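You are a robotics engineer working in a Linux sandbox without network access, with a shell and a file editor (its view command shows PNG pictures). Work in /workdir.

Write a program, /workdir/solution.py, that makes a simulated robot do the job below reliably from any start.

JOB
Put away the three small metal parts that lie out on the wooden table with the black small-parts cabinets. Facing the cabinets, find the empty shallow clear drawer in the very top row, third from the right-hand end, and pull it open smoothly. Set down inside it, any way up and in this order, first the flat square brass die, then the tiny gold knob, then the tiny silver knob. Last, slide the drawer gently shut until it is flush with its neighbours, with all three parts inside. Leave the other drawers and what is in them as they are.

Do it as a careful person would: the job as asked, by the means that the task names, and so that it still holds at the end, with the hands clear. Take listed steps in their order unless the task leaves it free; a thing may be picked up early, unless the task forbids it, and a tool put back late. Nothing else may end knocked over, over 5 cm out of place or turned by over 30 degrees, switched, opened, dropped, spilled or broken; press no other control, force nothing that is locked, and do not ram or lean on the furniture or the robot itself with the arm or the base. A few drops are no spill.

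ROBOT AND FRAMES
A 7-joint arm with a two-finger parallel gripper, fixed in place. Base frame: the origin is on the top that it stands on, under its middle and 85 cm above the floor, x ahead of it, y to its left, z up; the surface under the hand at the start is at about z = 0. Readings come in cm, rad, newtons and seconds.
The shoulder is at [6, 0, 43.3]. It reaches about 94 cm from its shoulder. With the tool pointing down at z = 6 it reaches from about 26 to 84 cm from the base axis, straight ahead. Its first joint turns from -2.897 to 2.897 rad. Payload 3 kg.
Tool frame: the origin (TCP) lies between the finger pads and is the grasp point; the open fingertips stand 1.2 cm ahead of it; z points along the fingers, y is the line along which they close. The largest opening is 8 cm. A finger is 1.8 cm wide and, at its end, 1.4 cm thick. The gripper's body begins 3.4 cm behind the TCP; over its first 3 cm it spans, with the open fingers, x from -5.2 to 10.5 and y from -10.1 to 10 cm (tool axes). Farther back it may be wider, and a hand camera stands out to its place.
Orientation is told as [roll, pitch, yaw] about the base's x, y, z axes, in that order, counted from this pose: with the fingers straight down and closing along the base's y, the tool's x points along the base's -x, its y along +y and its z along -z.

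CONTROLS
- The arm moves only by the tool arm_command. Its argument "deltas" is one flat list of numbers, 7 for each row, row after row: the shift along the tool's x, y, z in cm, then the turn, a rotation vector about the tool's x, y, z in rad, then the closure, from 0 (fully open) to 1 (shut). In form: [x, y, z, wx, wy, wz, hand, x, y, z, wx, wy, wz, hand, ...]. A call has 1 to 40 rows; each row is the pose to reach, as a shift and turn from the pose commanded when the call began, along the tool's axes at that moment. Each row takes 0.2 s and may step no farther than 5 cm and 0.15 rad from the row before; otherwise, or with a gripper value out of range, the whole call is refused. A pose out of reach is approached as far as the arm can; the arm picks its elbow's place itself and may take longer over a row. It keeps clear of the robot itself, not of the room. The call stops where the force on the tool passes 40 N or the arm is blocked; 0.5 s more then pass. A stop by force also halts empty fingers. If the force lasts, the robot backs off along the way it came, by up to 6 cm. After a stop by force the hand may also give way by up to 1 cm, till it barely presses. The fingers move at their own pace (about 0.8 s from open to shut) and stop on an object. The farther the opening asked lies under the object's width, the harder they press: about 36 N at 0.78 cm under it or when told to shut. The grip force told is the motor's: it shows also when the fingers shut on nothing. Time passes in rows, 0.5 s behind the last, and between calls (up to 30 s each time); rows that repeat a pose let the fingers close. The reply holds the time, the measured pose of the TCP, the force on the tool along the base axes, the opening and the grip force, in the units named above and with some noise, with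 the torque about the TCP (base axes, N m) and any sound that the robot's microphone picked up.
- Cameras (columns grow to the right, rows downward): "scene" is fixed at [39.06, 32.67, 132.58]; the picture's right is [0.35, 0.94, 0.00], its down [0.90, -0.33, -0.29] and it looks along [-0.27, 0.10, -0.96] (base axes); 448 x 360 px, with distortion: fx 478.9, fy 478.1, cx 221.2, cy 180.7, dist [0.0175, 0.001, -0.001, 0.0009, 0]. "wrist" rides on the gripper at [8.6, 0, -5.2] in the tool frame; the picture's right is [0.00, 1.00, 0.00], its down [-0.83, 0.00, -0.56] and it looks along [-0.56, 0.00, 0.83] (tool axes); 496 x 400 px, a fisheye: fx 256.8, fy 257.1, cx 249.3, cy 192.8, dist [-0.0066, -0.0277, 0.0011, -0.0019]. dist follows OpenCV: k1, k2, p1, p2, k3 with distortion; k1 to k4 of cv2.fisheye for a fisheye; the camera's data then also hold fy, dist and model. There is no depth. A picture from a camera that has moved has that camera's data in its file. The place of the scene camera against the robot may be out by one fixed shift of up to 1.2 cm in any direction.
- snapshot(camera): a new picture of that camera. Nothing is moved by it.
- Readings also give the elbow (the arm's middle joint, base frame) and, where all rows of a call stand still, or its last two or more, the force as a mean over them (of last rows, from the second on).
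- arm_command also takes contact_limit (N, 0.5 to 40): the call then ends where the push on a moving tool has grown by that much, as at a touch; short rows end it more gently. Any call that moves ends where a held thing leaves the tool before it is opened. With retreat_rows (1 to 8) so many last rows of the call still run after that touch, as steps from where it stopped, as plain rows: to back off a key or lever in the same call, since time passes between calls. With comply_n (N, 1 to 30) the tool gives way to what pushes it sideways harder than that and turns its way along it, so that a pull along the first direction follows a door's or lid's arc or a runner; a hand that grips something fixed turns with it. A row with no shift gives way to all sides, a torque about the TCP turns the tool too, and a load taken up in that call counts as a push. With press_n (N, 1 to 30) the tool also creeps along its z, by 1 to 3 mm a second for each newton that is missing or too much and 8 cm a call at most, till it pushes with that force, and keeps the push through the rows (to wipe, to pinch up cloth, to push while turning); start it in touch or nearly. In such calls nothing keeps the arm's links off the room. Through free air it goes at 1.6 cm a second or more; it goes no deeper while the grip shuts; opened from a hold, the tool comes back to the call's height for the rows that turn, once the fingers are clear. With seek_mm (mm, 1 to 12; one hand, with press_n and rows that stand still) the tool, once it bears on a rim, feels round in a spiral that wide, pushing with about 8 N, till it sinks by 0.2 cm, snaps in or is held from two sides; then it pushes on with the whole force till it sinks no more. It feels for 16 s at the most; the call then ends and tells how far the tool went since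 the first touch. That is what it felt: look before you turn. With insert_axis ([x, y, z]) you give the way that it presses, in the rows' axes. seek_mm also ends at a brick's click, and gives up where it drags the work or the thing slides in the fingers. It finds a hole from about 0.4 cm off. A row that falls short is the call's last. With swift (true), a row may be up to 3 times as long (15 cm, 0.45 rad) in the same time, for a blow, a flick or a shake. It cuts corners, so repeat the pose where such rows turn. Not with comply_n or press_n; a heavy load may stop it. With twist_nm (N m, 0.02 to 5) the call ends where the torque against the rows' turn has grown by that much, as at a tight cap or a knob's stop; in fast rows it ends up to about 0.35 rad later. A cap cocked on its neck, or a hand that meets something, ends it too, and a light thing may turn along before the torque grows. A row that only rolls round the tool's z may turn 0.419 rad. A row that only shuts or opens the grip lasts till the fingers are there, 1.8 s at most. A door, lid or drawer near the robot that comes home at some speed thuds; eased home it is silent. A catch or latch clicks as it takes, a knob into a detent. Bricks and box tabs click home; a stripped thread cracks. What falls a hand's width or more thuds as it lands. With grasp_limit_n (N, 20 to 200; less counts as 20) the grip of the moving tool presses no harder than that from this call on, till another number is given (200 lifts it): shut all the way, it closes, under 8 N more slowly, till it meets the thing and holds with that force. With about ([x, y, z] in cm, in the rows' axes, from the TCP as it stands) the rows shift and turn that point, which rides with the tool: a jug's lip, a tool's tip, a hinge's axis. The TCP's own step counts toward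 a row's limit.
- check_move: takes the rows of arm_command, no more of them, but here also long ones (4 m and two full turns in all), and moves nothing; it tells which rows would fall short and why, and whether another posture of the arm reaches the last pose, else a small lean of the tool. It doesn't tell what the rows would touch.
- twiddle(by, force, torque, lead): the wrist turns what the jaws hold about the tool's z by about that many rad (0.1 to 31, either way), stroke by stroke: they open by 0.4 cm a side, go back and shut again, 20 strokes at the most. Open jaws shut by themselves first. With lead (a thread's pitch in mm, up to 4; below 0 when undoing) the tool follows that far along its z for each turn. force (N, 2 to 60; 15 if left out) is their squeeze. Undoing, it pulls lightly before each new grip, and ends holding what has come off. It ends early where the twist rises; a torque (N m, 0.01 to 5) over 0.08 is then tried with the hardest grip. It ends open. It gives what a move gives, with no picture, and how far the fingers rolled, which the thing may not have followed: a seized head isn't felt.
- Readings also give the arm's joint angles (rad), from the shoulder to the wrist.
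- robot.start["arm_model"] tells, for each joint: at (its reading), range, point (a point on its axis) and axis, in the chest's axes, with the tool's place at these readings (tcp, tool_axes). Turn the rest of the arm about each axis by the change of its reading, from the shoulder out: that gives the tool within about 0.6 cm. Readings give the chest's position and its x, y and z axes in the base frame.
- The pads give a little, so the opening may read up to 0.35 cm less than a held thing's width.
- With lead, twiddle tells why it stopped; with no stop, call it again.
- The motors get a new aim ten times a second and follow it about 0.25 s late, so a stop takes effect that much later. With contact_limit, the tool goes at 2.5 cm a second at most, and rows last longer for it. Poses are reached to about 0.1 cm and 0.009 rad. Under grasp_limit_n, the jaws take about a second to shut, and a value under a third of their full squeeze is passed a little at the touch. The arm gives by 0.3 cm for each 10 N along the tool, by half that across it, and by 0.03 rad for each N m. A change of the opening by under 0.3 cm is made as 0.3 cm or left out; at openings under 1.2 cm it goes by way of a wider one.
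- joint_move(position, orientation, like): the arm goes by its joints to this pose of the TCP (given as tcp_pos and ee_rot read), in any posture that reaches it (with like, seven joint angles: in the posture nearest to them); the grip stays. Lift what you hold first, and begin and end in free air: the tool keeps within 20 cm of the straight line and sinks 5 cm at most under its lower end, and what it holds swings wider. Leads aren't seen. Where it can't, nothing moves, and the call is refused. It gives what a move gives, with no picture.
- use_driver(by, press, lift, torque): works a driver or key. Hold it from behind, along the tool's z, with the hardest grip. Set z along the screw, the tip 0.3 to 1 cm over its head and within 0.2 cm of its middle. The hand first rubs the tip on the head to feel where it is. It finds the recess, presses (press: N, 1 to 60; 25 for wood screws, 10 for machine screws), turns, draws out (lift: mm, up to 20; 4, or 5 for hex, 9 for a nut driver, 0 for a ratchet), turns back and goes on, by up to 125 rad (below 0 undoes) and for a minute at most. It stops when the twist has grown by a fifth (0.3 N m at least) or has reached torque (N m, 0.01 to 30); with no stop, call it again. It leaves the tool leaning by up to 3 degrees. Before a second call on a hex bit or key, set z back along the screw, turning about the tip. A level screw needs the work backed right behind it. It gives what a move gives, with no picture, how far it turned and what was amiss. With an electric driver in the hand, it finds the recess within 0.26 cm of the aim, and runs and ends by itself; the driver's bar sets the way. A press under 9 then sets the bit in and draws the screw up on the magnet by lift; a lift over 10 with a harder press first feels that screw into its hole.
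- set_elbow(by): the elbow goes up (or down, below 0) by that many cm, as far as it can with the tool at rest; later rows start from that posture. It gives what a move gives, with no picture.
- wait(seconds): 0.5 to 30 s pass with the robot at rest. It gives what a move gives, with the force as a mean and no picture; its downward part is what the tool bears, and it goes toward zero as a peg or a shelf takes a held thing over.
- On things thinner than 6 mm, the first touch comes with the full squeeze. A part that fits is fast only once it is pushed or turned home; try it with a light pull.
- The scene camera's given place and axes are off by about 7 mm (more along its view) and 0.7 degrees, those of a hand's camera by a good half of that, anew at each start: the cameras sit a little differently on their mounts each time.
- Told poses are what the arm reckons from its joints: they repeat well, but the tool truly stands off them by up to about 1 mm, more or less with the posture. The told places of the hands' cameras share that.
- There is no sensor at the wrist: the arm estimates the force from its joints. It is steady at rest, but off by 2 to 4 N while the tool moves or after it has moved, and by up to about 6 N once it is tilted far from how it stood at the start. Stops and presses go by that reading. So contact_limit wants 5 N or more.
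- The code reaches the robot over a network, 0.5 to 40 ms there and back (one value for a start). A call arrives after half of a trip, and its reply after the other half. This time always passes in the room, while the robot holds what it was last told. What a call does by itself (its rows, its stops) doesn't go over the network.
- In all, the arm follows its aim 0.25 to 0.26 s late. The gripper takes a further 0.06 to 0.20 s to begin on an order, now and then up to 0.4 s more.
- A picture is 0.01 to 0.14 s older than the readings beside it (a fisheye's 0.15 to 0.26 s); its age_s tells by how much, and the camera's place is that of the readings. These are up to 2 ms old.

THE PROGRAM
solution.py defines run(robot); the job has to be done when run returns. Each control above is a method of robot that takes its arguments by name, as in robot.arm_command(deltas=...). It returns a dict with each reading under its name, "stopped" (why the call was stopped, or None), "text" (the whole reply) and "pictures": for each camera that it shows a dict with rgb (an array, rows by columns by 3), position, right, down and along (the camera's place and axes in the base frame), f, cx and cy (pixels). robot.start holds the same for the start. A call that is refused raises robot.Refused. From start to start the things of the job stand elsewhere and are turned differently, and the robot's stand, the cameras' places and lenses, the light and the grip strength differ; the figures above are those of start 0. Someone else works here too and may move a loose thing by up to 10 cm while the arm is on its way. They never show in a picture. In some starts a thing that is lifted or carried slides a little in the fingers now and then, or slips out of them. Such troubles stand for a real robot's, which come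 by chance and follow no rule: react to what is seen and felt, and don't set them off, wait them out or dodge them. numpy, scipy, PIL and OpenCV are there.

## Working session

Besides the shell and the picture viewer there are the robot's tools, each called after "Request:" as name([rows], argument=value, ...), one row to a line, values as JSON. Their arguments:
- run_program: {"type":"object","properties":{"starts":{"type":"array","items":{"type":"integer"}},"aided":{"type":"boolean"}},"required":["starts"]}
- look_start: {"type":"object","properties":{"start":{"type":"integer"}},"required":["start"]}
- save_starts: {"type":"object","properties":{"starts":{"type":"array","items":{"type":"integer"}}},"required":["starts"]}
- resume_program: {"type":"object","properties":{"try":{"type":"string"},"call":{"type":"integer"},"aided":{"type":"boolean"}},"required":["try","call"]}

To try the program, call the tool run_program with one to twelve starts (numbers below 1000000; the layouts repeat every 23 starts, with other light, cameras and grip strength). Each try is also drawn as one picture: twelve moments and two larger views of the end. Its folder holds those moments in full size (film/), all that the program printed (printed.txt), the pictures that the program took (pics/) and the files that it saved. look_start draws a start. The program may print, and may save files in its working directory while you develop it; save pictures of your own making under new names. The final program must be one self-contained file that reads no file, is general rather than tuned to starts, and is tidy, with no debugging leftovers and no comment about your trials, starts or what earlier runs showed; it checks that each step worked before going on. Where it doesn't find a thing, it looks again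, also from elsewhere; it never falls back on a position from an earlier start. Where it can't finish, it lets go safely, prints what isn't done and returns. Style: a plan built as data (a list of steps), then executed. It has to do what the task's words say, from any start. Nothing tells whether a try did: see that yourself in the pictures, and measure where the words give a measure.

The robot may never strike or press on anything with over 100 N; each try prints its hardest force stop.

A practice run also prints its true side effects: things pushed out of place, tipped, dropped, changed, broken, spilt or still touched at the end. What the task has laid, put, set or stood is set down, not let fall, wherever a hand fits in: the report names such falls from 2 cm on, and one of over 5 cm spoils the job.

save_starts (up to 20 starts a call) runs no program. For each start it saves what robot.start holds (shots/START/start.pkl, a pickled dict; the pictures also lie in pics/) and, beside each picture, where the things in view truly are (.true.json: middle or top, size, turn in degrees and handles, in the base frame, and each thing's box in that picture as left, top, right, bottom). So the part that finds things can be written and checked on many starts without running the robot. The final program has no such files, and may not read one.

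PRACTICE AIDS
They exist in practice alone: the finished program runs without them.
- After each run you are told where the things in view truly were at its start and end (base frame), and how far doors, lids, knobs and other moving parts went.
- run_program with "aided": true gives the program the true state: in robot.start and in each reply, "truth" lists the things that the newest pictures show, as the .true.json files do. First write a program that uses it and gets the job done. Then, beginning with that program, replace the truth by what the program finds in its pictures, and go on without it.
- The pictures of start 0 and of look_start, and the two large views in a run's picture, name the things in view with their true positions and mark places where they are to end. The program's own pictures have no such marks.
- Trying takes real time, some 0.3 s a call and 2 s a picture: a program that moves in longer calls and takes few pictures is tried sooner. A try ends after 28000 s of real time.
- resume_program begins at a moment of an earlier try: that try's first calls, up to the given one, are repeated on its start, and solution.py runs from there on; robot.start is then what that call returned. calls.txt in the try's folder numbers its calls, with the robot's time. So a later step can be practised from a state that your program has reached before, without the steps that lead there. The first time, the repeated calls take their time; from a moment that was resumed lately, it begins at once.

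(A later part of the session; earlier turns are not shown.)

Request:
run_program(starts=[135,158,181,126,140,168])

```text
start 135: the program ran to its end; ended at 176 s after 151 calls; force stops 0; side effects: brass die on the floor; picture: runs/039_start135/film.png
truly, at the start (base frame, cm): third top second small parts cabinet drawer middle [30.2, 39.5, 54.9], slid to 0.0 (shut 0.0, open 12.5); brass die middle [29.4, -2.2, 0.6], turned 44.0 degrees; lid knob middle [54.1, 11.9, 1.1], turned 64.0 degrees; third top third small parts cabinet drawer middle [39.9, 39.5, 54.9], slid to 0.0 (shut 0.0, open 12.5); lid knob middle [39.9, 39.6, 54.3], turned 180.0 degrees; third top right small parts cabinet drawer middle [49.6, 39.5, 54.9], slid to 0.0 (shut 0.0, open 12.5)
truly, at the end (base frame, cm): third top second small parts cabinet drawer middle [30.2, 39.5, 54.9], slid to 0.0 (shut 0.0, open 12.5); brass die middle [-21.8, -156.9, -83.0], turned -68.0 degrees; lid knob middle [8.4, 10.0, 1.1], turned 174.0 degrees; satin lining middle [51.7, 0.6, 0.1], its own corners [[59.1, 7.5, 0.1], [45.3, 7.8, 0.1], [44.5, -5.9, 0.1], [58.3, -6.2, 0.2]], 100% lying open; third third small parts cabinet drawer middle [39.9, 39.5, 10.2], slid to 0.0 (shut 0.0, open 12.5); third second small parts cabinet drawer middle [30.2, 39.5, 10.2], slid to 0.0 (shut 0.0, open 12.5); second third small parts cabinet drawer middle [39.9, 39.5, 17.5], slid to 0.0 (shut 0.0, open 12.5); box hinge leaf middle [39.9, 39.0, 1.2], turned to 0.0 degrees (shut 0.0, open 150.0); bottom third small parts cabinet drawer middle [39.9, 39.5, 2.9], slid to 0.0 (shut 0.0, open 12.5); second second small parts cabinet drawer middle [30.2, 39.5, 17.5], slid to 0.0 (shut 0.0,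 open 12.5); bottom second small parts cabinet drawer middle [30.2, 39.5, 2.9], slid to 0.0 (shut 0.0, open 12.5); box hinge middle [39.9, 40.0, 1.5], turned 180.0 degrees; third right small parts cabinet drawer middle [49.6, 39.5, 10.2], slid to 0.0 (shut 0.0, open 12.5); top third small parts cabinet drawer middle [39.9, 39.5, 24.8], slid to 0.0 (shut 0.0, open 12.5); second right small parts cabinet drawer middle [49.6, 39.5, 17.5], slid to 0.0 (shut 0.0, open 12.5); bottom right small parts cabinet drawer middle [49.6, 39.5, 2.9], slid to 0.0 (shut 0.0, open 12.5)
truly, parts that move: third top second small parts cabinet drawer slides from 0 (shut) to 125 (open) mm: 0 at the start, 0 to 0 on the way, 0 at the end; third top third small parts cabinet drawer slides from 0 (shut) to 125 (open) mm: 0 at the start, 0 to 0 on the way, 0 at the end; third top right small parts cabinet drawer slides from 0 (shut) to 125 (open) mm: 0 at the start, 0 to 0 on the way, 0 at the end; third second third small parts cabinet drawer slides from 0 (shut) to 125 (open) mm: 0 at the start, 0 to 0 on the way, 0 at the end; third second right small parts cabinet drawer slides from 0 (shut) to 125 (open) mm: 0 at the start, 0 to 0 on the way, 0 at the end; third second second small parts cabinet drawer slides from 0 (shut) to 125 (open) mm: 0 at the start, 0 to 0 on the way, 0 at the end; third third third small parts cabinet drawer slides from 0 (shut) to 125 (open) mm: 0 at the start, 0 to 0 on the way, 0 at the end; third third right small parts cabinet drawer slides from 0 (shut) to 125 (open) mm: 0 at the start, 0 to 0 on the way, 0 at the end
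Could not make sure that the gold knob is within reach: the gold knob lies out of the hand's reach.
Could not make sure that the gold knob is within reach: the gold knob lies out of the hand's reach.
Not done: make sure that the gold knob is within reach; make sure that the silver knob is within reach; pull the drawer open; put the brass die into the drawer; put the gold knob into the drawer; put the silver knob into the drawer; slide the drawer shut.

start 158: the program ran to its end; ended at 317 s after 250 calls; force stops 0; side effects: brass die on the floor; picture: runs/039_start158/film.png
truly, at the start (base frame, cm): third top second small parts cabinet drawer middle [30.2, 39.5, 54.9], slid to 0.0 (shut 0.0, open 12.5); brass die middle [29.4, -2.2, 0.6], turned 44.0 degrees; lid knob middle [54.1, 11.9, 1.1], turned 64.0 degrees; third top third small parts cabinet drawer middle [39.9, 39.5, 54.9], slid to 0.0 (shut 0.0, open 12.5); third top right small parts cabinet drawer middle [49.6, 39.5, 54.9], slid to 0.0 (shut 0.0, open 12.5)
truly, at the end (base frame, cm): third top second small parts cabinet drawer middle [30.2, 39.5, 54.9], slid to 0.0 (shut 0.0, open 12.5); lid knob middle [10.2, 10.1, 1.1], turned 175.0 degrees; satin lining middle [51.7, 0.7, 0.1], its own corners [[59.1, 7.5, 0.1], [45.3, 7.9, 0.1], [44.5, -5.9, 0.1], [58.3, -6.2, 0.2]], 100% lying open; third third small parts cabinet drawer middle [39.9, 39.5, 10.2], slid to 0.0 (shut 0.0, open 12.5); second third small parts cabinet drawer middle [39.9, 39.5, 17.5], slid to 0.0 (shut 0.0, open 12.5); box hinge leaf middle [39.9, 39.0, 1.2], turned to 0.0 degrees (shut 0.0, open 150.0); bottom third small parts cabinet drawer middle [39.9, 39.5, 2.9], slid to 0.0 (shut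 0.0, open 12.5); third second small parts cabinet drawer middle [30.2, 39.5, 10.2], slid to 0.0 (shut 0.0, open 12.5); third right small parts cabinet drawer middle [49.6, 39.5, 10.2], slid to 0.0 (shut 0.0, open 12.5); box hinge middle [39.9, 40.1, 1.5], turned 180.0 degrees; second second small parts cabinet drawer middle [30.2, 39.5, 17.5], slid to 0.0 (shut 0.0, open 12.5); second right small parts cabinet drawer middle [49.6, 39.5, 17.5], slid to 0.0 (shut 0.0, open 12.5); bottom second small parts cabinet drawer middle [30.2, 39.5, 2.9], slid to 0.0 (shut 0.0, open 12.5); bottom right small parts cabinet drawer middle [49.6, 39.5, 2.9], slid to 0.0 (shut 0.0, open 12.5); top third small parts cabinet drawer middle [39.9, 39.5, 24.8], slid to 0.0 (shut 0.0, open 12.5); top second small parts cabinet drawer middle [30.2, 39.5, 24.8], slid to 0.0 (shut 0.0, open 12.5)
truly, parts that move: third top second small parts cabinet drawer slides from 0 (shut) to 125 (open) mm: 0 at the start, 0 to 0 on the way, 0 at the end; third top third small parts cabinet drawer slides from 0 (shut) to 125 (open) mm: 0 at the start, 0 to 0 on the way, 0 at the end; third top right small parts cabinet drawer slides from 0 (shut) to 125 (open) mm: 0 at the start, 0 to 0 on the way, 0 at the end; third second third small parts cabinet drawer slides from 0 (shut) to 125 (open) mm: 0 at the start, 0 to 0 on the way, 0 at the end; third second right small parts cabinet drawer slides from 0 (shut) to 125 (open) mm: 0 at the start, 0 to 0 on the way, 0 at the end; third second second small parts cabinet drawer slides from 0 (shut) to 125 (open) mm: 0 at the start, 0 to 0 on the way, 0 at the end; third third third small parts cabinet drawer slides from 0 (shut) to 125 (open) mm: 0 at the start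, 0 to 0 on the way, 0 at the end; third third right small parts cabinet drawer slides from 0 (shut) to 125 (open) mm: 0 at the start, 0 to 0 on the way, 0 at the end
Could not make sure that the gold knob is within reach: the gold knob lies out of the hand's reach.
Could not make sure that the gold knob is within reach: the gold knob lies out of the hand's reach.
Not done: make sure that the gold knob is within reach; make sure that the silver knob is within reach; pull the drawer open; put the brass die into the drawer; put the gold knob into the drawer; put the silver knob into the drawer; slide the drawer shut.

start 181: the program ran to its end; ended at 417 s after 270 calls; force stops 0; side effects: none; picture: runs/039_start181/film.png
truly, at the start (base frame, cm): third top second small parts cabinet drawer middle [30.2, 39.5, 54.9], slid to 0.0 (shut 0.0, open 12.5); brass die middle [29.4, -2.2, 0.6], turned 44.0 degrees; lid knob middle [54.1, 11.9, 1.1], turned 64.0 degrees; third top left small parts cabinet drawer middle [20.5, 39.5, 54.9], slid to 0.0 (shut 0.0, open 12.5); fourth top right small parts cabinet drawer middle [4.6, 39.5, 54.9], slid to 0.0 (shut 0.0, open 12.5); fourth top third small parts cabinet drawer middle [-5.1, 39.5, 54.9], slid to 0.0 (shut 0.0, open 12.5); third second left small parts cabinet drawer middle [20.5, 39.5, 47.6], slid to 0.0 (shut 0.0, open 12.5); fourth second right small parts cabinet drawer middle [4.6, 39.5, 47.6], slid to 0.0 (shut 0.0, open 12.5); third second second small parts cabinet drawer middle [30.2, 39.5, 47.6], slid to 0.0 (shut 0.0, open 12.5); fourth second third small parts cabinet drawer middle [-5.1, 39.5, 47.6], slid to 0.0 (shut 0.0, open 12.5); third top third small parts cabinet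 drawer middle [39.9, 39.5, 54.9], slid to 0.0 (shut 0.0, open 12.5); third third left small parts cabinet drawer middle [20.5, 39.5, 40.3], slid to 0.0 (shut 0.0, open 12.5); fourth third right small parts cabinet drawer middle [4.6, 39.5, 40.3], slid to 0.0 (shut 0.0, open 12.5); third second third small parts cabinet drawer middle [39.9, 39.5, 47.6], slid to 0.0 (shut 0.0, open 12.5); third third second small parts cabinet drawer middle [30.2, 39.5, 40.3], slid to 0.0 (shut 0.0, open 12.5); fourth third third small parts cabinet drawer middle [-5.1, 39.5, 40.3], slid to 0.0 (shut 0.0, open 12.5)
truly, at the end (base frame, cm): third top second small parts cabinet drawer middle [30.2, 39.5, 54.9], slid to 0.0 (shut 0.0, open 12.5); brass die middle [30.1, 10.1, 0.6], turned -180.0 degrees; lid knob middle [7.2, 9.9, 1.1], turned 174.0 degrees; third third small parts cabinet drawer middle [39.9, 39.5, 10.2], slid to 0.0 (shut 0.0, open 12.5); third second small parts cabinet drawer middle [30.2, 39.5, 10.2], slid to 0.0 (shut 0.0, open 12.5); second third small parts cabinet drawer middle [39.9, 39.5, 17.5], slid to 0.0 (shut 0.0, open 12.5); second second small parts cabinet drawer middle [30.2, 39.5, 17.5], slid to 0.0 (shut 0.0, open 12.5); box hinge leaf middle [39.9, 39.0, 1.2], turned to 0.0 degrees (shut 0.0, open 150.0); bottom third small parts cabinet drawer middle [39.9, 39.5, 2.9], slid to 0.0 (shut 0.0, open 12.5); bottom second small parts cabinet drawer middle [30.2, 39.5, 2.9], slid to 0.0 (shut 0.0, open 12.5); box hinge middle [39.9, 40.0, 1.5], turned 180.0 degrees; third right small parts cabinet drawer middle [49.6, 39.5, 10.2], slid to 0.0 (shut 0.0, open 12.5); top third small parts cabinet drawer middle [39.9, 39.5, 24.8], slid to 0.0 (shut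 0.0, open 12.5); second right small parts cabinet drawer middle [49.6, 39.5, 17.5], slid to 0.0 (shut 0.0, open 12.5); box hinge leaf middle [20.5, 39.0, 8.5], turned to 0.0 degrees (shut 0.0, open 150.0); top second small parts cabinet drawer middle [30.2, 39.5, 24.8], slid to 0.0 (shut 0.0, open 12.5)
truly, parts that move: third top second small parts cabinet drawer slides from 0 (shut) to 125 (open) mm: 0 at the start, 0 to 0 on the way, 0 at the end; third top left small parts cabinet drawer slides from 0 (shut) to 125 (open) mm: 0 at the start, 0 to 0 on the way, 0 at the end; fourth top right small parts cabinet drawer slides from 0 (shut) to 125 (open) mm: 0 at the start, 0 to 0 on the way, 0 at the end; fourth top third small parts cabinet drawer slides from 0 (shut) to 125 (open) mm: 0 at the start, 0 to 0 on the way, 0 at the end; third second left small parts cabinet drawer slides from 0 (shut) to 125 (open) mm: 0 at the start, 0 to 0 on the way, 0 at the end; fourth second right small parts cabinet drawer slides from 0 (shut) to 125 (open) mm: 0 at the start, 0 to 0 on the way, 0 at the end; third second second small parts cabinet drawer slides from 0 (shut) to 125 (open) mm: 0 at the start, 0 to 0 on the way, 0 at the end; fourth second third small parts cabinet drawer slides from 0 (shut) to 125 (open) mm: 0 at the start, 0 to 0 on the way, 0 at the end
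Could not make sure that the gold knob is within reach: the gold knob lies out of the hand's reach.
Could not make sure that the gold knob is within reach: the gold knob lies out of the hand's reach.
Not done: make sure that the gold knob is within reach; make sure that the silver knob is within reach; pull the drawer open; put the brass die into the drawer; put the gold knob into the drawer; put the silver knob into the drawer; slide the drawer shut.

start 126: the program ran to its end; ended at 199 s after 117 calls; force stops 0; side effects: none; picture: runs/039_start126/film.png
truly, at the start (base frame, cm): third top second small parts cabinet drawer middle [0.5, 56.3, 54.9], slid to 0.0 (shut 0.0, open 12.5); brass die middle [29.5, 23.6, 0.6], turned 130.0 degrees; lid knob middle [35.9, 38.0, 1.1], turned -49.0 degrees; lid knob middle [19.4, 22.3, 1.1], turned -65.0 degrees; fourth top right small parts cabinet drawer middle [-17.6, 38.2, 54.9], slid to 0.0 (shut 0.0, open 12.5); third top left small parts cabinet drawer middle [-6.4, 49.5, 54.9], slid to 0.0 (shut 0.0, open 12.5); fourth top third small parts cabinet drawer middle [-24.5, 31.3, 54.9], slid to 0.0 (shut 0.0, open 12.5); fourth second right small parts cabinet drawer middle [-17.6, 38.2, 47.6], slid to 0.0 (shut 0.0, open 12.5); third second left small parts cabinet drawer middle [-6.4, 49.5, 47.6], slid to 0.0 (shut 0.0, open 12.5); fourth second third small parts cabinet drawer middle [-24.5, 31.3, 47.6], slid to 0.0 (shut 0.0, open 12.5); third second second small parts cabinet drawer middle [0.5, 56.3, 47.6], slid to 0.0 (shut 0.0, open 12.5); fourth third right small parts cabinet drawer middle [-17.6, 38.2, 40.3], slid to 0.0 (shut 0.0, open 12.5); third third left small parts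 cabinet drawer middle [-6.4, 49.5, 40.3], slid to 0.0 (shut 0.0, open 12.5); third top third small parts cabinet drawer middle [7.3, 63.2, 54.9], slid to 0.0 (shut 0.0, open 12.5); fourth third third small parts cabinet drawer middle [-24.5, 31.3, 40.3], slid to 0.0 (shut 0.0, open 12.5); fourth second second small parts cabinet drawer middle [-31.4, 24.5, 47.6], slid to 0.0 (shut 0.0, open 12.5)
truly, at the end (base frame, cm): third top second small parts cabinet drawer middle [0.5, 56.3, 54.9], slid to -0.0 (shut 0.0, open 12.5); third top left small parts cabinet drawer middle [-6.4, 49.5, 54.9], slid to 0.0 (shut 0.0, open 12.5); third top third small parts cabinet drawer middle [7.3, 63.2, 54.9], slid to 0.0 (shut 0.0, open 12.5); third second second small parts cabinet drawer middle [0.5, 56.3, 47.6], slid to 0.0 (shut 0.0, open 12.5); third second left small parts cabinet drawer middle [-6.4, 49.5, 47.6], slid to 0.0 (shut 0.0, open 12.5); third second third small parts cabinet drawer middle [7.3, 63.2, 47.6], slid to 0.0 (shut 0.0, open 12.5); third top right small parts cabinet drawer middle [14.2, 70.0, 54.9], slid to 0.0 (shut 0.0, open 12.5); third third second small parts cabinet drawer middle [0.5, 56.3, 40.3], slid to 0.0 (shut 0.0, open 12.5); third third left small parts cabinet drawer middle [-6.4, 49.5, 40.3], slid to 0.0 (shut 0.0, open 12.5); third third third small parts cabinet drawer middle [7.3, 63.2, 40.3], slid to 0.0 (shut 0.0, open 12.5); third second right small parts cabinet drawer middle [14.2, 70.0, 47.6], slid to 0.0 (shut 0.0, open 12.5); fourth top right small parts cabinet drawer middle [-17.6, 38.2, 54.9], slid to 0.0 (shut 0.0, open 12.5); third third right small parts cabinet drawer middle [14.2, 70.0, 40.3], slid to 0.0 (shut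 0.0, open 12.5); third bottom second small parts cabinet drawer middle [0.5, 56.3, 33.0], slid to 0.0 (shut 0.0, open 12.5); fourth second right small parts cabinet drawer middle [-17.6, 38.2, 47.6], slid to 0.0 (shut 0.0, open 12.5); third bottom left small parts cabinet drawer middle [-6.4, 49.5, 33.0], slid to 0.0 (shut 0.0, open 12.5)
truly, parts that move: third top second small parts cabinet drawer slides from 0 (shut) to 125 (open) mm: 0 at the start, 0 to 123 on the way, -0 at the end; fourth top right small parts cabinet drawer slides from 0 (shut) to 125 (open) mm: 0 at the start, 0 to 0 on the way, 0 at the end; third top left small parts cabinet drawer slides from 0 (shut) to 125 (open) mm: 0 at the start, 0 to 0 on the way, 0 at the end; fourth top third small parts cabinet drawer slides from 0 (shut) to 125 (open) mm: 0 at the start, 0 to 0 on the way, 0 at the end; fourth second right small parts cabinet drawer slides from 0 (shut) to 125 (open) mm: 0 at the start, 0 to 0 on the way, 0 at the end; third second left small parts cabinet drawer slides from 0 (shut) to 125 (open) mm: 0 at the start, 0 to 0 on the way, 0 at the end; fourth second third small parts cabinet drawer slides from 0 (shut) to 125 (open) mm: 0 at the start, 0 to 0 on the way, 0 at the end; third second second small parts cabinet drawer slides from 0 (shut) to 125 (open) mm: 0 at the start, 0 to 0 on the way, 0 at the end
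The three parts are in the drawer, and it is shut.

start 140: the program ran to its end; ended at 342 s after 267 calls; force stops 0; side effects: none; picture: runs/039_start140/film.png
truly, at the start (base frame, cm): third top second small parts cabinet drawer middle [30.2, 39.5, 54.9], slid to 0.0 (shut 0.0, open 12.5); brass die middle [26.0, -0.2, 0.6], turned -30.0 degrees; third top second small parts cabinet drawer inside top [30.2, 39.6, 53.2], turned 0.0 degrees; lid knob middle [30.9, -1.8, 1.1], turned -2.0 degrees; fourth top right small parts cabinet drawer middle [4.6, 39.5, 54.9], slid to 0.0 (shut 0.0, open 12.5); third top left small parts cabinet drawer middle [20.5, 39.5, 54.9], slid to 0.0 (shut 0.0, open 12.5); lid knob middle [20.5, 39.6, 54.3], turned 180.0 degrees; fourth top third small parts cabinet drawer middle [-5.1, 39.5, 54.9], slid to 0.0 (shut 0.0, open 12.5); fourth second right small parts cabinet drawer middle [4.6, 39.5, 47.6], slid to 0.0 (shut 0.0, open 12.5); third second left small parts cabinet drawer middle [20.5, 39.5, 47.6], slid to 0.0 (shut 0.0, open 12.5); fourth second third small parts cabinet drawer middle [-5.1, 39.5, 47.6], slid to 0.0 (shut 0.0, open 12.5); fourth top second small parts cabinet drawer middle [-14.8, 39.5, 54.9], slid to 0.0 (shut 0.0, open 12.5); fourth third right small parts cabinet drawer middle [4.6, 39.5, 40.3], slid to 0.0 (shut 0.0, open 12.5); third second second small parts cabinet drawer middle [30.2, 39.5, 47.6], slid to 0.0 (shut 0.0, open 12.5); third third left small parts cabinet drawer middle [20.5, 39.5, 40.3], slid to 0.0 (shut 0.0, open 12.5); fourth second second small parts cabinet drawer middle [-14.8, 39.5, 47.6], slid to 0.0 (shut 0.0, open 12.5)
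truly, at the end (base frame, cm): 
truly, parts that move: third top second small parts cabinet drawer slides from 0 (shut) to 125 (open) mm: 0 at the start, 0 to 0 on the way, 0 at the end; fourth top right small parts cabinet drawer slides from 0 (shut) to 125 (open) mm: 0 at the start, 0 to 0 on the way, 0 at the end; third top left small parts cabinet drawer slides from 0 (shut) to 125 (open) mm: 0 at the start, 0 to 0 on the way, 0 at the end; fourth top third small parts cabinet drawer slides from 0 (shut) to 125 (open) mm: 0 at the start, 0 to 0 on the way, 0 at the end; fourth second right small parts cabinet drawer slides from 0 (shut) to 125 (open) mm: 0 at the start, 0 to 0 on the way, 0 at the end; third second left small parts cabinet drawer slides from 0 (shut) to 125 (open) mm: 0 at the start, 0 to 0 on the way, 0 at the end; fourth second third small parts cabinet drawer slides from 0 (shut) to 125 (open) mm: 0 at the start, 0 to 0 on the way, 0 at the end; fourth top second small parts cabinet drawer slides from 0 (shut) to 125 (open) mm: 0 at the start, 0 to 0 on the way, 0 at the end
Could not make sure that the silver knob is within reach: the silver knob lies out of the hand's reach.
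Could not make sure that the silver knob is within reach: the silver knob lies out of the hand's reach.
Not done: make sure that the silver knob is within reach; pull the drawer open; put the brass die into the drawer; put the gold knob into the drawer; put the silver knob into the drawer; slide the drawer shut.

start 168: the program ran to its end; ended at 374 s after 240 calls; force stops 0; side effects: none; picture: runs/039_start168/film.png
truly, at the start (base frame, cm): third top second small parts cabinet drawer middle [30.2, 39.5, 54.9], slid to 0.0 (shut 0.0, open 12.5); brass die middle [37.0, 8.9, 0.6], turned 156.0 degrees; third top second small parts cabinet drawer inside top [30.2, 39.6, 53.2], turned 0.0 degrees; lid knob middle [16.1, 4.2, 1.1], turned 61.0 degrees; third top right small parts cabinet drawer middle [49.6, 39.5, 54.9], slid to 0.0 (shut 0.0, open 12.5); third top third small parts cabinet drawer middle [39.9, 39.5, 54.9], slid to 0.0 (shut 0.0, open 12.5); lid knob middle [39.9, 39.6, 54.3], turned 180.0 degrees; third second right small parts cabinet drawer middle [49.6, 39.5, 47.6], slid to 0.0 (shut 0.0, open 12.5); third second third small parts cabinet drawer middle [39.9, 39.5, 47.6], slid to 0.0 (shut 0.0, open 12.5); third second second small parts cabinet drawer middle [30.2, 39.5, 47.6], slid to 0.0 (shut 0.0, open 12.5); third top left small parts cabinet drawer middle [20.5, 39.5, 54.9], slid to 0.0 (shut 0.0, open 12.5); third third right small parts cabinet drawer middle [49.6, 39.5, 40.3], slid to 0.0 (shut 0.0, open 12.5); third third third small parts cabinet drawer middle [39.9, 39.5, 40.3], slid to 0.0 (shut 0.0, open 12.5); third second left small parts cabinet drawer middle [20.5, 39.5, 47.6], slid to 0.0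 (shut 0.0, open 12.5); third third second small parts cabinet drawer middle [30.2, 39.5, 40.3], slid to 0.0 (shut 0.0, open 12.5); third bottom right small parts cabinet drawer middle [49.6, 39.5, 33.0], slid to 0.0 (shut 0.0, open 12.5)
truly, at the end (base frame, cm): third top second small parts cabinet drawer middle [30.2, 39.5, 54.9], slid to -0.0 (shut 0.0, open 12.5); third top second small parts cabinet drawer inside top [30.2, 39.6, 53.2], turned 0.0 degrees; lid knob middle [30.6, 37.0, 54.0], turned 138.0 degrees; third top left small parts cabinet drawer middle [20.5, 39.5, 54.9], slid to 0.0 (shut 0.0, open 12.5); third top third small parts cabinet drawer middle [39.9, 39.5, 54.9], slid to 0.0 (shut 0.0, open 12.5); lid knob middle [39.9, 39.6, 54.3], turned 180.0 degrees; third second second small parts cabinet drawer middle [30.2, 39.5, 47.6], slid to 0.0 (shut 0.0, open 12.5); third second left small parts cabinet drawer middle [20.5, 39.5, 47.6], slid to 0.0 (shut 0.0, open 12.5); third second third small parts cabinet drawer middle [39.9, 39.5, 47.6], slid to 0.0 (shut 0.0, open 12.5); third top right small parts cabinet drawer middle [49.6, 39.5, 54.9], slid to 0.0 (shut 0.0, open 12.5); third third second small parts cabinet drawer middle [30.2, 39.5, 40.3], slid to 0.0 (shut 0.0, open 12.5); third third left small parts cabinet drawer middle [20.5, 39.5, 40.3], slid to 0.0 (shut 0.0, open 12.5); third third third small parts cabinet drawer middle [39.9, 39.5, 40.3], slid to 0.0 (shut 0.0, open 12.5); third second right small parts cabinet drawer middle [49.6, 39.5, 47.6], slid to 0.0 (shut 0.0, open 12.5); fourth top right small parts cabinet drawer middle [4.6, 39.5, 54.9], slid to 0.0 (shut 0.0, open 12.5); third third right small parts cabinet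 drawer middle [49.6, 39.5, 40.3], slid to 0.0 (shut 0.0, open 12.5)
truly, parts that move: third top second small parts cabinet drawer slides from 0 (shut) to 125 (open) mm: 0 at the start, 0 to 124.8 on the way, -0 at the end; third top right small parts cabinet drawer slides from 0 (shut) to 125 (open) mm: 0 at the start, 0 to 0 on the way, 0 at the end; third top third small parts cabinet drawer slides from 0 (shut) to 125 (open) mm: 0 at the start, 0 to 0 on the way, 0 at the end; third second right small parts cabinet drawer slides from 0 (shut) to 125 (open) mm: 0 at the start, 0 to 0 on the way, 0 at the end; third second third small parts cabinet drawer slides from 0 (shut) to 125 (open) mm: 0 at the start, 0 to 0 on the way, 0 at the end; third second second small parts cabinet drawer slides from 0 (shut) to 125 (open) mm: 0 at the start, 0 to 0 on the way, 0 at the end; third top left small parts cabinet drawer slides from 0 (shut) to 125 (open) mm: 0 at the start, 0 to 0 on the way, 0 at the end; third third right small parts cabinet drawer slides from 0 (shut) to 125 (open) mm: 0 at the start, 0 to 0 on the way, 0 at the end
The three parts are in the drawer, and it is shut.
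```

```bash
cd /workdir; for s in 135 158; do echo == $s; cut -c1-170 runs/039_start$s/log.txt | grep -v "^refit"; done
```

```text
== 135
seen {'die': Part(kind='die', centre=array([29.67, -2.17,  0.6 ]), angle=np.int64(45), score=np.float32(0.8824521), view=), 'gold': Part(kind='gold', centre=array([8.76, 
found 1 Part(kind='gold', centre=array([8.76, 9.92, 1.45]), angle=None, score=np.float32(0.8733013), view=)
close Grasp(heading=np.int64(135), tilt=55, skew=0, reach=0.5) Part(kind='die', centre=array([29.76, -2.28,  0.6 ]), angle=np.int64(45), score=np.float32(0.89134), view=)
allowed 11.158999885426848 True
grip 0.0 None [30.93 -3.41  1.84] [30.92 -3.44  1.87]
lift 6.23 None
found 1 Part(kind='die', centre=array([21.04,  0.65,  0.6 ]), angle=np.int64(45), score=np.float32(0.8994213), view=)
close Grasp(heading=np.int64(135), tilt=55, skew=0, reach=0.5) Part(kind='die', centre=array([21.04,  0.59,  0.6 ]), angle=np.int64(44), score=np.float32(0.89728695), vie
allowed 2.3823771029643814 True
grip 3.95 None [22.25 -0.55  1.89] [22.17 -0.59  1.87]
  ! 69.2 stopped in row 8: the held thing left the tool; the commanded pose is now the measured one [24.92 -3.49  2.32] 1.29
lift 0.0 None
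dropped at [31.27 -9.93  6.32]
found 1 Part(kind='die', centre=array([22.69, -1.37,  0.6 ]), angle=np.int64(35), score=np.float32(0.9081226), view=)
close Grasp(heading=np.int64(125), tilt=55, skew=0, reach=0.5) Part(kind='die', centre=array([22.71, -1.51,  0.6 ]), angle=np.int64(36), score=np.float32(0.8823417), view
allowed 2.6902963316500967 True
grip 3.95 None [23.75 -2.8   1.84] [23.67 -2.84  1.87]
  ! 93.8 stopped in row 12: the held thing left the tool; the commanded pose is now the measured one [ 31.11 -13.15   6.29] 2.59
lift 2.59 stopped in row 12: the held thing left the tool; the commanded pose is now the measured one
  ~ 95.3 ['heard: thud, thud, thud']
dropped at [ 31.1  -13.14   6.25]
found 2 Part(kind='die', centre=array([13.71, -4.18,  2.  ]), angle=np.int64(79), score=np.float32(0.5852866), view=)
found 1 Part(kind='gold', centre=array([8.68, 9.89, 1.45]), angle=None, score=np.float32(0.86967874), view=)
found 1 Part(kind='gold', centre=array([8.91, 9.86, 1.45]), angle=None, score=np.float32(0.90295386), view=)
found 1 Part(kind='gold', centre=array([8.8 , 9.76, 1.45]), angle=None, score=np.float32(0.86779), view=)
found 1 Part(kind='gold', centre=array([ 8.66, 10.03,  1.45]), angle=None, score=np.float32(0.9000815), view=)
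Could not make sure that the gold knob is within reach: the gold knob lies out of the hand's reach.
found 1 Part(kind='gold', centre=array([8.82, 9.73, 1.45]), angle=None, score=np.float32(0.83836526), view=)
found 1 Part(kind='gold', centre=array([8.88, 9.78, 1.45]), angle=None, score=np.float32(0.8218124), view=)
found 1 Part(kind='gold', centre=array([8.79, 9.73, 1.45]), angle=None, score=np.float32(0.8217125), view=)
found 1 Part(kind='gold', centre=array([8.77, 9.86, 1.45]), angle=None, score=np.float32(0.88645655), view=)
found 1 Part(kind='gold', centre=array([8.69, 9.99, 1.45]), angle=None, score=np.float32(0.9417145), view=)
Could not make sure that the gold knob is within reach: the gold knob lies out of the hand's reach.
Not done: make sure that the gold knob is within reach; make sure that the silver knob is within reach; pull the drawer open; put the brass die into the drawer; put the g
== 158
seen {'die': Part(kind='die', centre=array([29.64, -2.08,  0.6 ]), angle=np.int64(45), score=np.float32(0.8075354), view=), 'silver': Part(kind='silver', centre=array([54
found 3 Part(kind='gold', centre=array([8.65, 9.87, 1.45]), angle=None, score=np.float32(0.7985874), view=)
found 1 Part(kind='gold', centre=array([8.64, 9.97, 1.45]), angle=None, score=np.float32(0.83221555), view=)
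close Grasp(heading=np.int64(135), tilt=55, skew=0, reach=0.5) Part(kind='die', centre=array([29.66, -2.07,  0.6 ]), angle=np.int64(45), score=np.float32(0.8143638), view
allowed 11.05949482165935 True
grip 3.97 None [30.8  -3.25  1.85] [30.82 -3.23  1.87]
lift 3.97 None
lowered [ 0.01 -0.03  0.11] 3.97 None
found 1 Part(kind='die', centre=array([38.65,  2.28,  2.  ]), angle=np.int64(134), score=np.float32(0.7822368), view=)
close Grasp(heading=np.int64(224), tilt=15, skew=0, reach=2.5) Part(kind='die', centre=array([38.55,  2.27,  2.  ]), angle=np.int64(134), score=np.float32(0.7959025), vie
allowed 16.579527801116974 True
grip 3.97 None [38.58  2.21  4.54] [38.55  2.27  4.5 ]
  ! 95.6 stopped in row 5: the held thing left the tool; the commanded pose is now the measured one [38.95  2.74  7.19] 0.7
lift 0.0 None
dropped at [39.83  3.52 11.91]
found 1 Part(kind='die', centre=array([38.73,  2.32,  2.  ]), angle=np.int64(133), score=np.float32(0.78037846), view=)
close Grasp(heading=np.int64(223), tilt=15, skew=0, reach=2.5) Part(kind='die', centre=array([38.66,  2.36,  2.  ]), angle=np.int64(132), score=np.float32(0.79838055), vi
allowed 16.629875792028855 True
grip 3.97 None [38.66  2.35  4.55] [38.66  2.36  4.5 ]
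lift 3.97 None
rake [8.64 9.97 1.45] None 9 [11.59 10.77  4.38] [11.91 10.77  4.42]
  at [16.58 10.78  4.95] [16.64 10.77  5.  ] [ 3.1  0.3 -6.5]
  at [12.19 10.76  4.89] [12.11 10.77  4.9 ] [ 1.8 -0.3 -6.6]
  at [11.94 10.75  4.48] [11.91 10.77  4.42] [ 2.2 -0.1 -6. ]
  at [19.87 10.74  4.39] [19.91 10.77  4.42] [ 1.9 -1.2 -7.2]
  at [19.63 10.78  6.19] [19.61 10.77  6.2 ] [ 3.4 -0.9 -7.4]
  at [27.58  9.92 11.07] [27.64  9.97 11.  ] [ 3.2 -0.6 -7.1]
lowered [ 0.01 -0.06  0.02] 3.97 None
found 1 Part(kind='die', centre=array([30.89, 10.17,  0.6 ]), angle=np.int64(0), score=np.float32(0.84965795), view=)
found 1 Part(kind='gold', centre=array([10.76, 10.14,  0.75]), angle=np.int64(174), score=np.float32(0.77660173), view=)
close Grasp(heading=180, tilt=54, skew=0, reach=0.7) Part(kind='gold', centre=array([10.55, 10.22,  1.45]), angle=None, score=np.float32(0.74959266), view=)
found 1 Part(kind='gold', centre=array([10.95, 10.06,  0.75]), angle=np.int64(174), score=np.float32(0.79113215), view=)
close Grasp(heading=180, tilt=54, skew=0, reach=0.5) Part(kind='gold', centre=array([11.  , 10.25,  0.75]), angle=np.int64(195), score=np.float32(0.6381277), view=)
close Grasp(heading=180, tilt=54, skew=0, reach=0.5) Part(kind='gold', centre=array([10.47, 10.26,  1.45]), angle=None, score=np.float32(0.6423772), view=)
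found 1 Part(kind='gold', centre=array([10.5 , 10.12,  0.75]), angle=np.int64(174), score=np.float32(0.78241473), view=)
close Grasp(heading=np.int64(90), tilt=55, skew=0, reach=0.5) Part(kind='die', centre=array([30.92, 10.06,  0.6 ]), angle=np.int64(0), score=np.float32(0.60502857), view=
allowed 6.218487459943665 True
grip 3.97 None [30.94  8.34  1.87] [30.92  8.42  1.87]
  ! 192.1 stopped in row 10: the held thing left the tool; the commanded pose is now the measured one [30.88 -3.31  5.84] 1.7
lift 1.7 stopped in row 10: the held thing left the tool; the commanded pose is now the measured one
dropped at [30.88 -3.31  5.83]
found 1 Part(kind='die', centre=array([31.07,  0.23,  0.6 ]), angle=np.int64(2), score=np.float32(0.83292574), view=)
close Grasp(heading=np.int64(92), tilt=55, skew=0, reach=0.5) Part(kind='die', centre=array([31.13,  0.14,  0.6 ]), angle=np.int64(2), score=np.float32(0.6247803), view=)
allowed 6.833123200968436 True
grip 3.97 None [31.21 -1.5   1.83] [31.19 -1.49  1.87]
lift 3.97 None
  ! 224.3 the held thing left the tool; the commanded pose is now the measured one [39.85 -0.34 12.65] 0.0
  ~ 224.3 ['heard: thud']
mismatch [ 0.17  0.46  0.03  2.5  -0.49  0.77 -3.27] [-0.17 -0.07  0.   -0.03  0.32  0.11  0.52]
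  ~ 225.9 ['heard: thud']
dropped at [39.94 -0.46 12.63]
found 2 Part(kind='die', centre=array([13.6 , -4.07,  2.  ]), angle=np.int64(77), score=np.float32(0.5112857), view=)
found 1 Part(kind='gold', centre=array([10.9 , 10.14,  0.75]), angle=np.int64(189), score=np.float32(0.8095088), view=)
close Grasp(heading=180, tilt=54, skew=0, reach=0.5) Part(kind='gold', centre=array([11.4 , 10.35,  0.75]), angle=np.int64(183), score=np.float32(0.5832992), view=)
allowed 0.6312663696225114 False
close Grasp(heading=180, tilt=54, skew=0, reach=0.7) Part(kind='gold', centre=array([10.37, 10.22,  1.45]), angle=None, score=np.float32(0.7128526), view=)
found 1 Part(kind='gold', centre=array([11.03, 10.05,  0.75]), angle=np.int64(174), score=np.float32(0.8107661), view=)
found 1 Part(kind='gold', centre=array([11.1 , 10.12,  0.75]), angle=np.int64(183), score=np.float32(0.7993827), view=)
found 1 Part(kind='gold', centre=array([10.8 , 10.04,  0.75]), angle=np.int64(189), score=np.float32(0.74405503), view=)
Could not make sure that the gold knob is within reach: the gold knob lies out of the hand's reach.
found 1 Part(kind='gold', centre=array([10.97, 10.14,  0.75]), angle=np.int64(180), score=np.float32(0.8628024), view=)
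found 1 Part(kind='gold', centre=array([11.02, 10.06,  0.75]), angle=np.int64(177), score=np.float32(0.74786997), view=)
found 1 Part(kind='gold', centre=array([10.68, 10.21,  0.75]), angle=np.int64(197), score=np.float32(0.77724963), view=)
found 1 Part(kind='gold', centre=array([11.2 ,  9.97,  0.75]), angle=np.int64(174), score=np.float32(0.73357266), view=)
found 1 Part(kind='gold', centre=array([10.99, 10.09,  0.75]), angle=np.int64(186), score=np.float32(0.7707022), view=)
Could not make sure that the gold knob is within reach: the gold knob lies out of the hand's reach.
Not done: make sure that the gold knob is within reach; make sure that the silver knob is within reach; pull the drawer open; put the brass die into the drawer; put the g
```

```bash
cd /workdir; for s in 181 140; do echo == $s; cut -c1-150 runs/039_start$s/log.txt | grep -v "^refit"; done
```

```text
== 181
mismatch [ 0.69 -0.08 -0.82  2.48  1.2   1.93  0.69] [-0.11  0.01  0.11  0.    0.01  0.01 -0.  ]
seen {'die': Part(kind='die', centre=array([29.33, -2.15,  0.6 ]), angle=np.int64(45), score=np.float32(0.80447984), view=), 'gold': Part(kind='gold',
found 1 Part(kind='gold', centre=array([8.33, 9.9 , 1.45]), angle=None, score=np.float32(0.78762215), view=)
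close Grasp(heading=np.int64(135), tilt=55, skew=0, reach=0.5) Part(kind='die', centre=array([29.28, -2.28,  0.6 ]), angle=np.int64(45), score=np.floa
allowed 10.680856898831799 True
grip 3.98 None [30.35 -3.5   1.85] [30.44 -3.44  1.87]
lift 3.98 None
  ! 62.2 stopped in row 15: the force on the tool changed by as much as was asked; the commanded pose now lies on the row's line, as far along as the 
lowered [ 0.   -0.05  0.4 ] 3.96 None
found 1 Part(kind='die', centre=array([37.71,  2.07,  2.  ]), angle=np.int64(0), score=np.float32(0.83157206), view=)
close Grasp(heading=np.int64(270), tilt=15, skew=0, reach=2.5) Part(kind='die', centre=array([37.69,  2.05,  2.  ]), angle=np.int64(0), score=np.float
allowed 13.126663087069629 True
grip 3.98 None [37.68  2.04  4.46] [37.69  2.05  4.5 ]
lift 3.98 None
rake [8.33 9.9  1.45] None 5 [11.6  10.7   4.42] [12.05 10.7   4.54]
  at [16.29 10.82  4.96] [16.33 10.7   5.  ] [ 0.5 -0.9 -0.7]
  at [12.26 10.71  4.95] [12.25 10.7   4.9 ] [ 0.6 -1.4 -1.5]
  at [12.16 10.67  4.59] [12.05 10.7   4.54] [ 1.5 -0.9  3.6]
  at [20.   10.65  4.49] [20.05 10.7   4.54] [ 0.  -1.3 -0.7]
  at [19.71 10.74  6.2 ] [19.75 10.7   6.2 ] [ 0.5 -1.3 -0.8]
  at [27.33  9.86 11.04] [27.33  9.9  11.  ] [-0.1 -1.5 -1.1]
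  ! 114.4 stopped in row 16: the force on the tool changed by as much as was asked; the commanded pose now lies on the row's line, as far along as the
lowered [0.02 0.02 0.18] 3.96 None
found 1 Part(kind='die', centre=array([30.14, 10.03,  0.6 ]), angle=np.int64(0), score=np.float32(0.8532674), view=)
found 1 Part(kind='gold', centre=array([8.25, 9.65, 0.75]), angle=np.int64(186), score=np.float32(0.71827155), view=)
close Grasp(heading=np.int64(90), tilt=55, skew=0, reach=0.5) Part(kind='die', centre=array([30.09,  9.99,  0.6 ]), angle=np.int64(1), score=np.float3
allowed 5.557506200247044 True
  ! 139.8 stopped in row 3: the force on the tool changed by as much as was asked; the commanded pose now lies on the row's line, as far along as the 
grip 6.16 stopped in row 3: the force on the tool changed by as much as was asked; the commanded pose now lies on the row's line, as far along as the 
lift 6.16 None
found 1 Part(kind='die', centre=array([32.73,  5.05,  0.6 ]), angle=np.int64(85), score=np.float32(0.8962247), view=)
close Grasp(heading=np.int64(85), tilt=55, skew=0, reach=0.5) Part(kind='die', centre=array([32.67,  5.03,  0.6 ]), angle=np.int64(87), score=np.float
allowed 7.172653668255085 True
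grip 3.98 None [32.52  3.34  1.89] [32.58  3.4   1.87]
lift 3.98 None
  ! 179.3 stopped in row 16: the force on the tool changed by as much as was asked; the commanded pose now lies on the row's line, as far along as the
lowered [0.04 0.03 0.14] 3.98 None
found 1 Part(kind='die', centre=array([37.72,  1.9 ,  2.  ]), angle=np.int64(134), score=np.float32(0.8208998), view=)
close Grasp(heading=np.int64(224), tilt=15, skew=0, reach=2.5) Part(kind='die', centre=array([37.69,  1.99,  2.  ]), angle=np.int64(133), score=np.flo
allowed 15.812458137542619 True
grip 3.98 None [37.64  1.95  4.54] [37.69  1.99  4.5 ]
lift 3.98 None
rake [8.25 9.65 0.75] 186 1 [11.76 10.45  4.09] None
  ! 214.1 stopped in row 16: the force on the tool changed by as much as was asked; the commanded pose now lies on the row's line, as far along as the
lowered [0.08 0.02 0.34] 3.98 None
found 1 Part(kind='die', centre=array([30.51, 10.02,  0.6 ]), angle=np.int64(0), score=np.float32(0.8805092), view=)
found 1 Part(kind='gold', centre=array([8.46, 9.78, 0.75]), angle=np.int64(194), score=np.float32(0.8042546), view=)
close Grasp(heading=np.int64(90), tilt=55, skew=0, reach=0.5) Part(kind='die', centre=array([30.47,  9.92,  0.6 ]), angle=np.int64(2), score=np.float3
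allowed 6.100849388113923 True
grip 3.98 None [30.47  8.28  1.86] [30.53  8.28  1.87]
lift 3.98 None
  ! 251.7 the held thing left the tool; the commanded pose is now the measured one [34.03  0.46 12.3 ] 0.0
  ~ 251.7 ['heard: thud']
mismatch [-0.43  0.43  0.42  2.57 -0.32  0.86 -2.24] [-0.02 -0.07 -0.05  0.07  0.22 -0.06  0.38]
dropped at [34.02  0.44 12.3 ]
found 1 Part(kind='die', centre=array([32.66,  3.5 ,  0.6 ]), angle=np.int64(69), score=np.float32(0.881467), view=)
close Grasp(heading=np.int64(69), tilt=55, skew=0, reach=0.5) Part(kind='die', centre=array([32.68,  3.5 ,  0.6 ]), angle=np.int64(69), score=np.float
allowed 1.1414467407334454 True
grip 3.98 None [32.06  1.96  1.87] [32.09  1.98  1.87]
  ! 277.9 stopped in row 10: the held thing left the tool; the commanded pose is now the measured one [27.84 -8.93  5.86] 0.0
lift 0.0 stopped in row 10: the held thing left the tool; the commanded pose is now the measured one
dropped at [27.84 -8.93  5.85]
found 1 Part(kind='die', centre=array([28.93, -5.91,  0.6 ]), angle=np.int64(69), score=np.float32(0.88991195), view=)
close Grasp(heading=np.int64(159), tilt=55, skew=0, reach=0.5) Part(kind='die', centre=array([28.9 , -5.91,  0.6 ]), angle=np.int64(70), score=np.floa
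allowed 13.866884006121833 True
grip 3.98 None [30.52 -6.49  1.87] [30.44 -6.47  1.87]
lift 3.98 None
lowered [-0.01 -0.01 -0.02] 3.98 None
found 1 Part(kind='die', centre=array([37.85,  1.97,  2.  ]), angle=np.int64(45), score=np.float32(0.8312247), view=)
close Grasp(heading=np.int64(135), tilt=15, skew=0, reach=2.5) Part(kind='die', centre=array([37.84,  1.94,  2.  ]), angle=np.int64(45), score=np.floa
allowed 15.687591182028696 True
grip 3.98 None [37.81  1.9   4.47] [37.84  1.94  4.5 ]
lift 3.98 None
rake [8.46 9.78 0.75] 194 3 [11.72 10.58  3.98] [11.83 10.58  4.02]
  at [16.48 10.58  4.94] [16.46 10.58  5.  ] [ 1.  -2.4 -0.7]
  at [12.03 10.58  4.85] [12.03 10.58  4.9 ] [ 0.2 -1.9 -1.3]
  at [11.83 10.65  4.05] [11.83 10.58  4.02] [-0.1 -1.5 -0.7]
  at [19.87 10.45  3.99] [19.83 10.58  4.02] [ 0.4 -1.6 -0.9]
  at [19.48 10.71  6.2 ] [19.53 10.58  6.2 ] [ 0.2 -2.1 -1.6]
  ! 359.2 stopped in row 6: the held thing left the tool; the commanded pose is now the measured one [24.68 10.07  9.33] 0.0
  at [24.68 10.07  9.33] [27.46  9.78 11.  ] [-0.1 -1.3  0.5]
dropped at [24.68 10.06  9.33]
found 1 Part(kind='die', centre=array([22.17, 10.09,  0.6 ]), angle=np.int64(86), score=np.float32(0.8763058), view=)
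found 1 Part(kind='gold', centre=array([7.76, 9.61, 0.75]), angle=np.int64(177), score=np.float32(0.78656167), view=)
close Grasp(heading=np.int64(176), tilt=33, skew=0, reach=0.5) Part(kind='die', centre=array([22.21, 10.11,  0.6 ]), angle=np.int64(85), score=np.floa
allowed 3.1374022338664775 True
grip 3.96 None [23.28 10.04  1.79] [23.29 10.01  1.75]
lift 3.96 None
lowered [-0.03 -0.    0.02] 3.96 None
found 1 Part(kind='die', centre=array([29.98, 10.03,  0.6 ]), angle=np.int64(1), score=np.float32(0.8860869), view=)
found 1 Part(kind='gold', centre=array([7.75, 9.68, 0.75]), angle=np.int64(169), score=np.float32(0.7439661), view=)
Could not make sure that the gold knob is within reach: the gold knob lies out of the hand's reach.
found 1 Part(kind='gold', centre=array([7.72, 9.63, 0.75]), angle=np.int64(169), score=np.float32(0.7242709), view=)
Could not make sure that the gold knob is within reach: the gold knob lies out of the hand's reach.
Not done: make sure that the gold knob is within reach; make sure that the silver knob is within reach; pull the drawer open; put the brass die into t
== 140
mismatch [ 0.7   0.05 -0.86  2.37  1.25  2.01  0.68] [-0.14 -0.    0.14 -0.   -0.   -0.   -0.  ]
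seen {'die': Part(kind='die', centre=array([25.86, -0.04,  0.6 ]), angle=np.int64(60), score=np.float32(0.87416834), view=), 'gold': Part(kind='gold',
found 1 Part(kind='silver', centre=array([ 8.86, 11.67,  1.45]), angle=None, score=np.float32(0.72519195), view=)
beside Part(kind='gold', centre=array([30.8 , -1.68,  1.45]), angle=None, score=np.float32(0.779585), view=)
close Grasp(heading=np.int64(150), tilt=33, skew=0, reach=0.5) Part(kind='die', centre=array([25.93, -0.07,  0.6 ]), angle=np.int64(60), score=np.floa
allowed 6.470889092356234 True
grip 3.95 None [26.92 -0.62  1.8 ] [26.87 -0.62  1.75]
lift 3.95 None
lowered [ 0.04 -0.04  0.02] 3.95 None
found 1 Part(kind='die', centre=array([38.  ,  6.26,  0.6 ]), angle=np.int64(45), score=np.float32(0.893354), view=)
close Grasp(heading=np.int64(135), tilt=55, skew=0, reach=0.5) Part(kind='die', centre=array([38.03,  6.27,  0.6 ]), angle=np.int64(45), score=np.floa
allowed 19.33649217473029 True
grip 3.99 None [39.19  5.19  1.76] [39.19  5.12  1.87]
lift 3.95 None
  ! 83.7 the held thing left the tool; the commanded pose is now the measured one [37.73  0.04 14.07] 0.0
  ~ 83.7 ['heard: thud']
mismatch [-0.08  0.39  0.31  2.6  -1.21  0.89 -1.92] [-0.05 -0.03 -0.03 -0.08  0.65  0.1   1.16]
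dropped at [37.73  0.04 14.08]
found 1 Part(kind='die', centre=array([36.38,  0.08,  0.6 ]), angle=np.int64(30), score=np.float32(0.9087245), view=)
beside Part(kind='gold', centre=array([30.82, -1.68,  1.45]), angle=None, score=np.float32(0.85483503), view=)
close Grasp(heading=np.int64(120), tilt=55, skew=0, reach=0.5) Part(kind='die', centre=array([36.41,  0.07,  0.6 ]), angle=np.int64(30), score=np.floa
allowed 15.34369817555634 True
grip 3.99 None [37.22 -1.27  1.88] [37.23 -1.35  1.87]
lift 3.99 None
  ! 109.0 the held thing left the tool; the commanded pose is now the measured one [40.82 -3.51 10.7 ] 0.0
mismatch [-0.58  0.59  0.61  2.29 -0.36  1.31 -1.23] [ 0.09 -0.01 -0.33  0.01  0.4  -0.26  0.74]
dropped at [40.82 -3.53 10.69]
found 1 Part(kind='die', centre=array([40.56, -1.78,  0.6 ]), angle=np.int64(17), score=np.float32(0.90237975), view=)
beside Part(kind='gold', centre=array([30.83, -1.74,  1.45]), angle=None, score=np.float32(0.86509806), view=)
close Grasp(heading=np.int64(107), tilt=55, skew=0, reach=0.5) Part(kind='die', centre=array([40.59, -1.83,  0.6 ]), angle=np.int64(18), score=np.floa
allowed 17.872625278562676 True
grip 3.95 None [41.16 -3.43  1.85] [41.09 -3.39  1.87]
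lift 3.95 None
lowered [ 0.   -0.01 -0.04] 3.95 None
found 1 Part(kind='die', centre=array([37.94,  6.41,  2.  ]), angle=np.int64(0), score=np.float32(0.85774404), view=)
close Grasp(heading=np.int64(270), tilt=15, skew=0, reach=2.5) Part(kind='die', centre=array([37.93,  6.43,  2.  ]), angle=np.int64(0), score=np.float
allowed 13.531409271407016 True
grip 3.95 None [37.9   6.49  4.49] [37.93  6.43  4.5 ]
lift 3.95 None
rake [ 8.86 11.67  1.45] None 30 [11.62 11.67  4.38] [12.25 11.67  4.46]
  at [16.87 11.57  5.  ] [16.86 11.67  5.  ] [-1.8  1.  -3.2]
  at [12.53 11.69  4.92] [12.45 11.67  4.9 ] [-1.2  0.5 -3.2]
  at [12.2  11.68  4.47] [12.25 11.67  4.46] [-2.  -0.1 -3.5]
  at [20.2  11.59  4.41] [20.25 11.67  4.46] [-1.9 -0.3 -2.2]
  at [19.96 11.66  6.22] [19.95 11.67  6.2 ] [-2.4  0.8 -1.8]
  at [27.89 11.61 11.06] [27.86 11.67 11.  ] [-2.   1.9 -3.1]
lowered [-0.   -0.02  0.05] 3.95 None
found 1 Part(kind='die', centre=array([30.13, 10.37,  0.6 ]), angle=np.int64(0), score=np.float32(0.89673245), view=)
found 1 Part(kind='silver', centre=array([ 9.61, 11.77,  0.75]), angle=np.int64(183), score=np.float32(0.6543587), view=)
close Grasp(heading=np.int64(180), tilt=33, skew=0, reach=0.5) Part(kind='die', centre=array([30.19, 10.4 ,  0.6 ]), angle=np.int64(1), score=np.float
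allowed 11.154269667931624 True
grip 3.95 None [31.28 10.44  1.8 ] [31.28 10.42  1.75]
lift 3.95 None
lowered [-0.01 -0.04  0.02] 3.95 None
found 1 Part(kind='die', centre=array([33.98, 10.37,  0.6 ]), angle=np.int64(0), score=np.float32(0.88874125), view=)
close Grasp(heading=np.int64(180), tilt=33, skew=0, reach=0.5) Part(kind='die', centre=array([34.02, 10.4 ,  0.6 ]), angle=np.int64(0), score=np.float
allowed 11.43873269818746 True
grip 3.95 None [35.17 10.4   1.99] [35.11 10.4   1.95]
lift 3.95 None
lowered [-0.03  0.01  0.01] 3.95 None
found 1 Part(kind='die', centre=array([37.97, 10.46,  0.6 ]), angle=np.int64(0), score=np.float32(0.8380392), view=)
close Grasp(heading=np.int64(90), tilt=55, skew=0, reach=0.5) None
found 2 Part(kind='die', centre=array([13.26, -4.1 ,  2.  ]), angle=np.int64(82), score=np.float32(0.54713047), view=)
found 1 Part(kind='silver', centre=array([ 9.76, 11.82,  0.75]), angle=np.int64(186), score=np.float32(0.6784984), view=)
found 1 Part(kind='silver', centre=array([ 9.82, 11.81,  0.75]), angle=np.int64(186), score=np.float32(0.7405145), view=)
found 1 Part(kind='silver', centre=array([ 9.81, 11.75,  0.75]), angle=np.int64(183), score=np.float32(0.74561864), view=)
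Could not make sure that the silver knob is within reach: the silver knob lies out of the hand's reach.
found 1 Part(kind='silver', centre=array([ 9.75, 11.83,  0.75]), angle=np.int64(186), score=np.float32(0.6401619), view=)
found 1 Part(kind='silver', centre=array([ 9.04, 11.74,  1.45]), angle=None, score=np.float32(0.80153006), view=)
found 1 Part(kind='silver', centre=array([ 9.39, 11.7 ,  0.75]), angle=np.int64(165), score=np.float32(0.6542204), view=)
found 1 Part(kind='silver', centre=array([ 9.03, 11.75,  1.45]), angle=None, score=np.float32(0.75267273), view=)
found 1 Part(kind='silver', centre=array([ 9.38, 11.79,  0.75]), angle=np.int64(183), score=np.float32(0.7100093), view=)
Could not make sure that the silver knob is within reach: the silver knob lies out of the hand's reach.
Not done: make sure that the silver knob is within reach; pull the drawer open; put the brass die into the drawer; put the gold knob into the drawer; 
```

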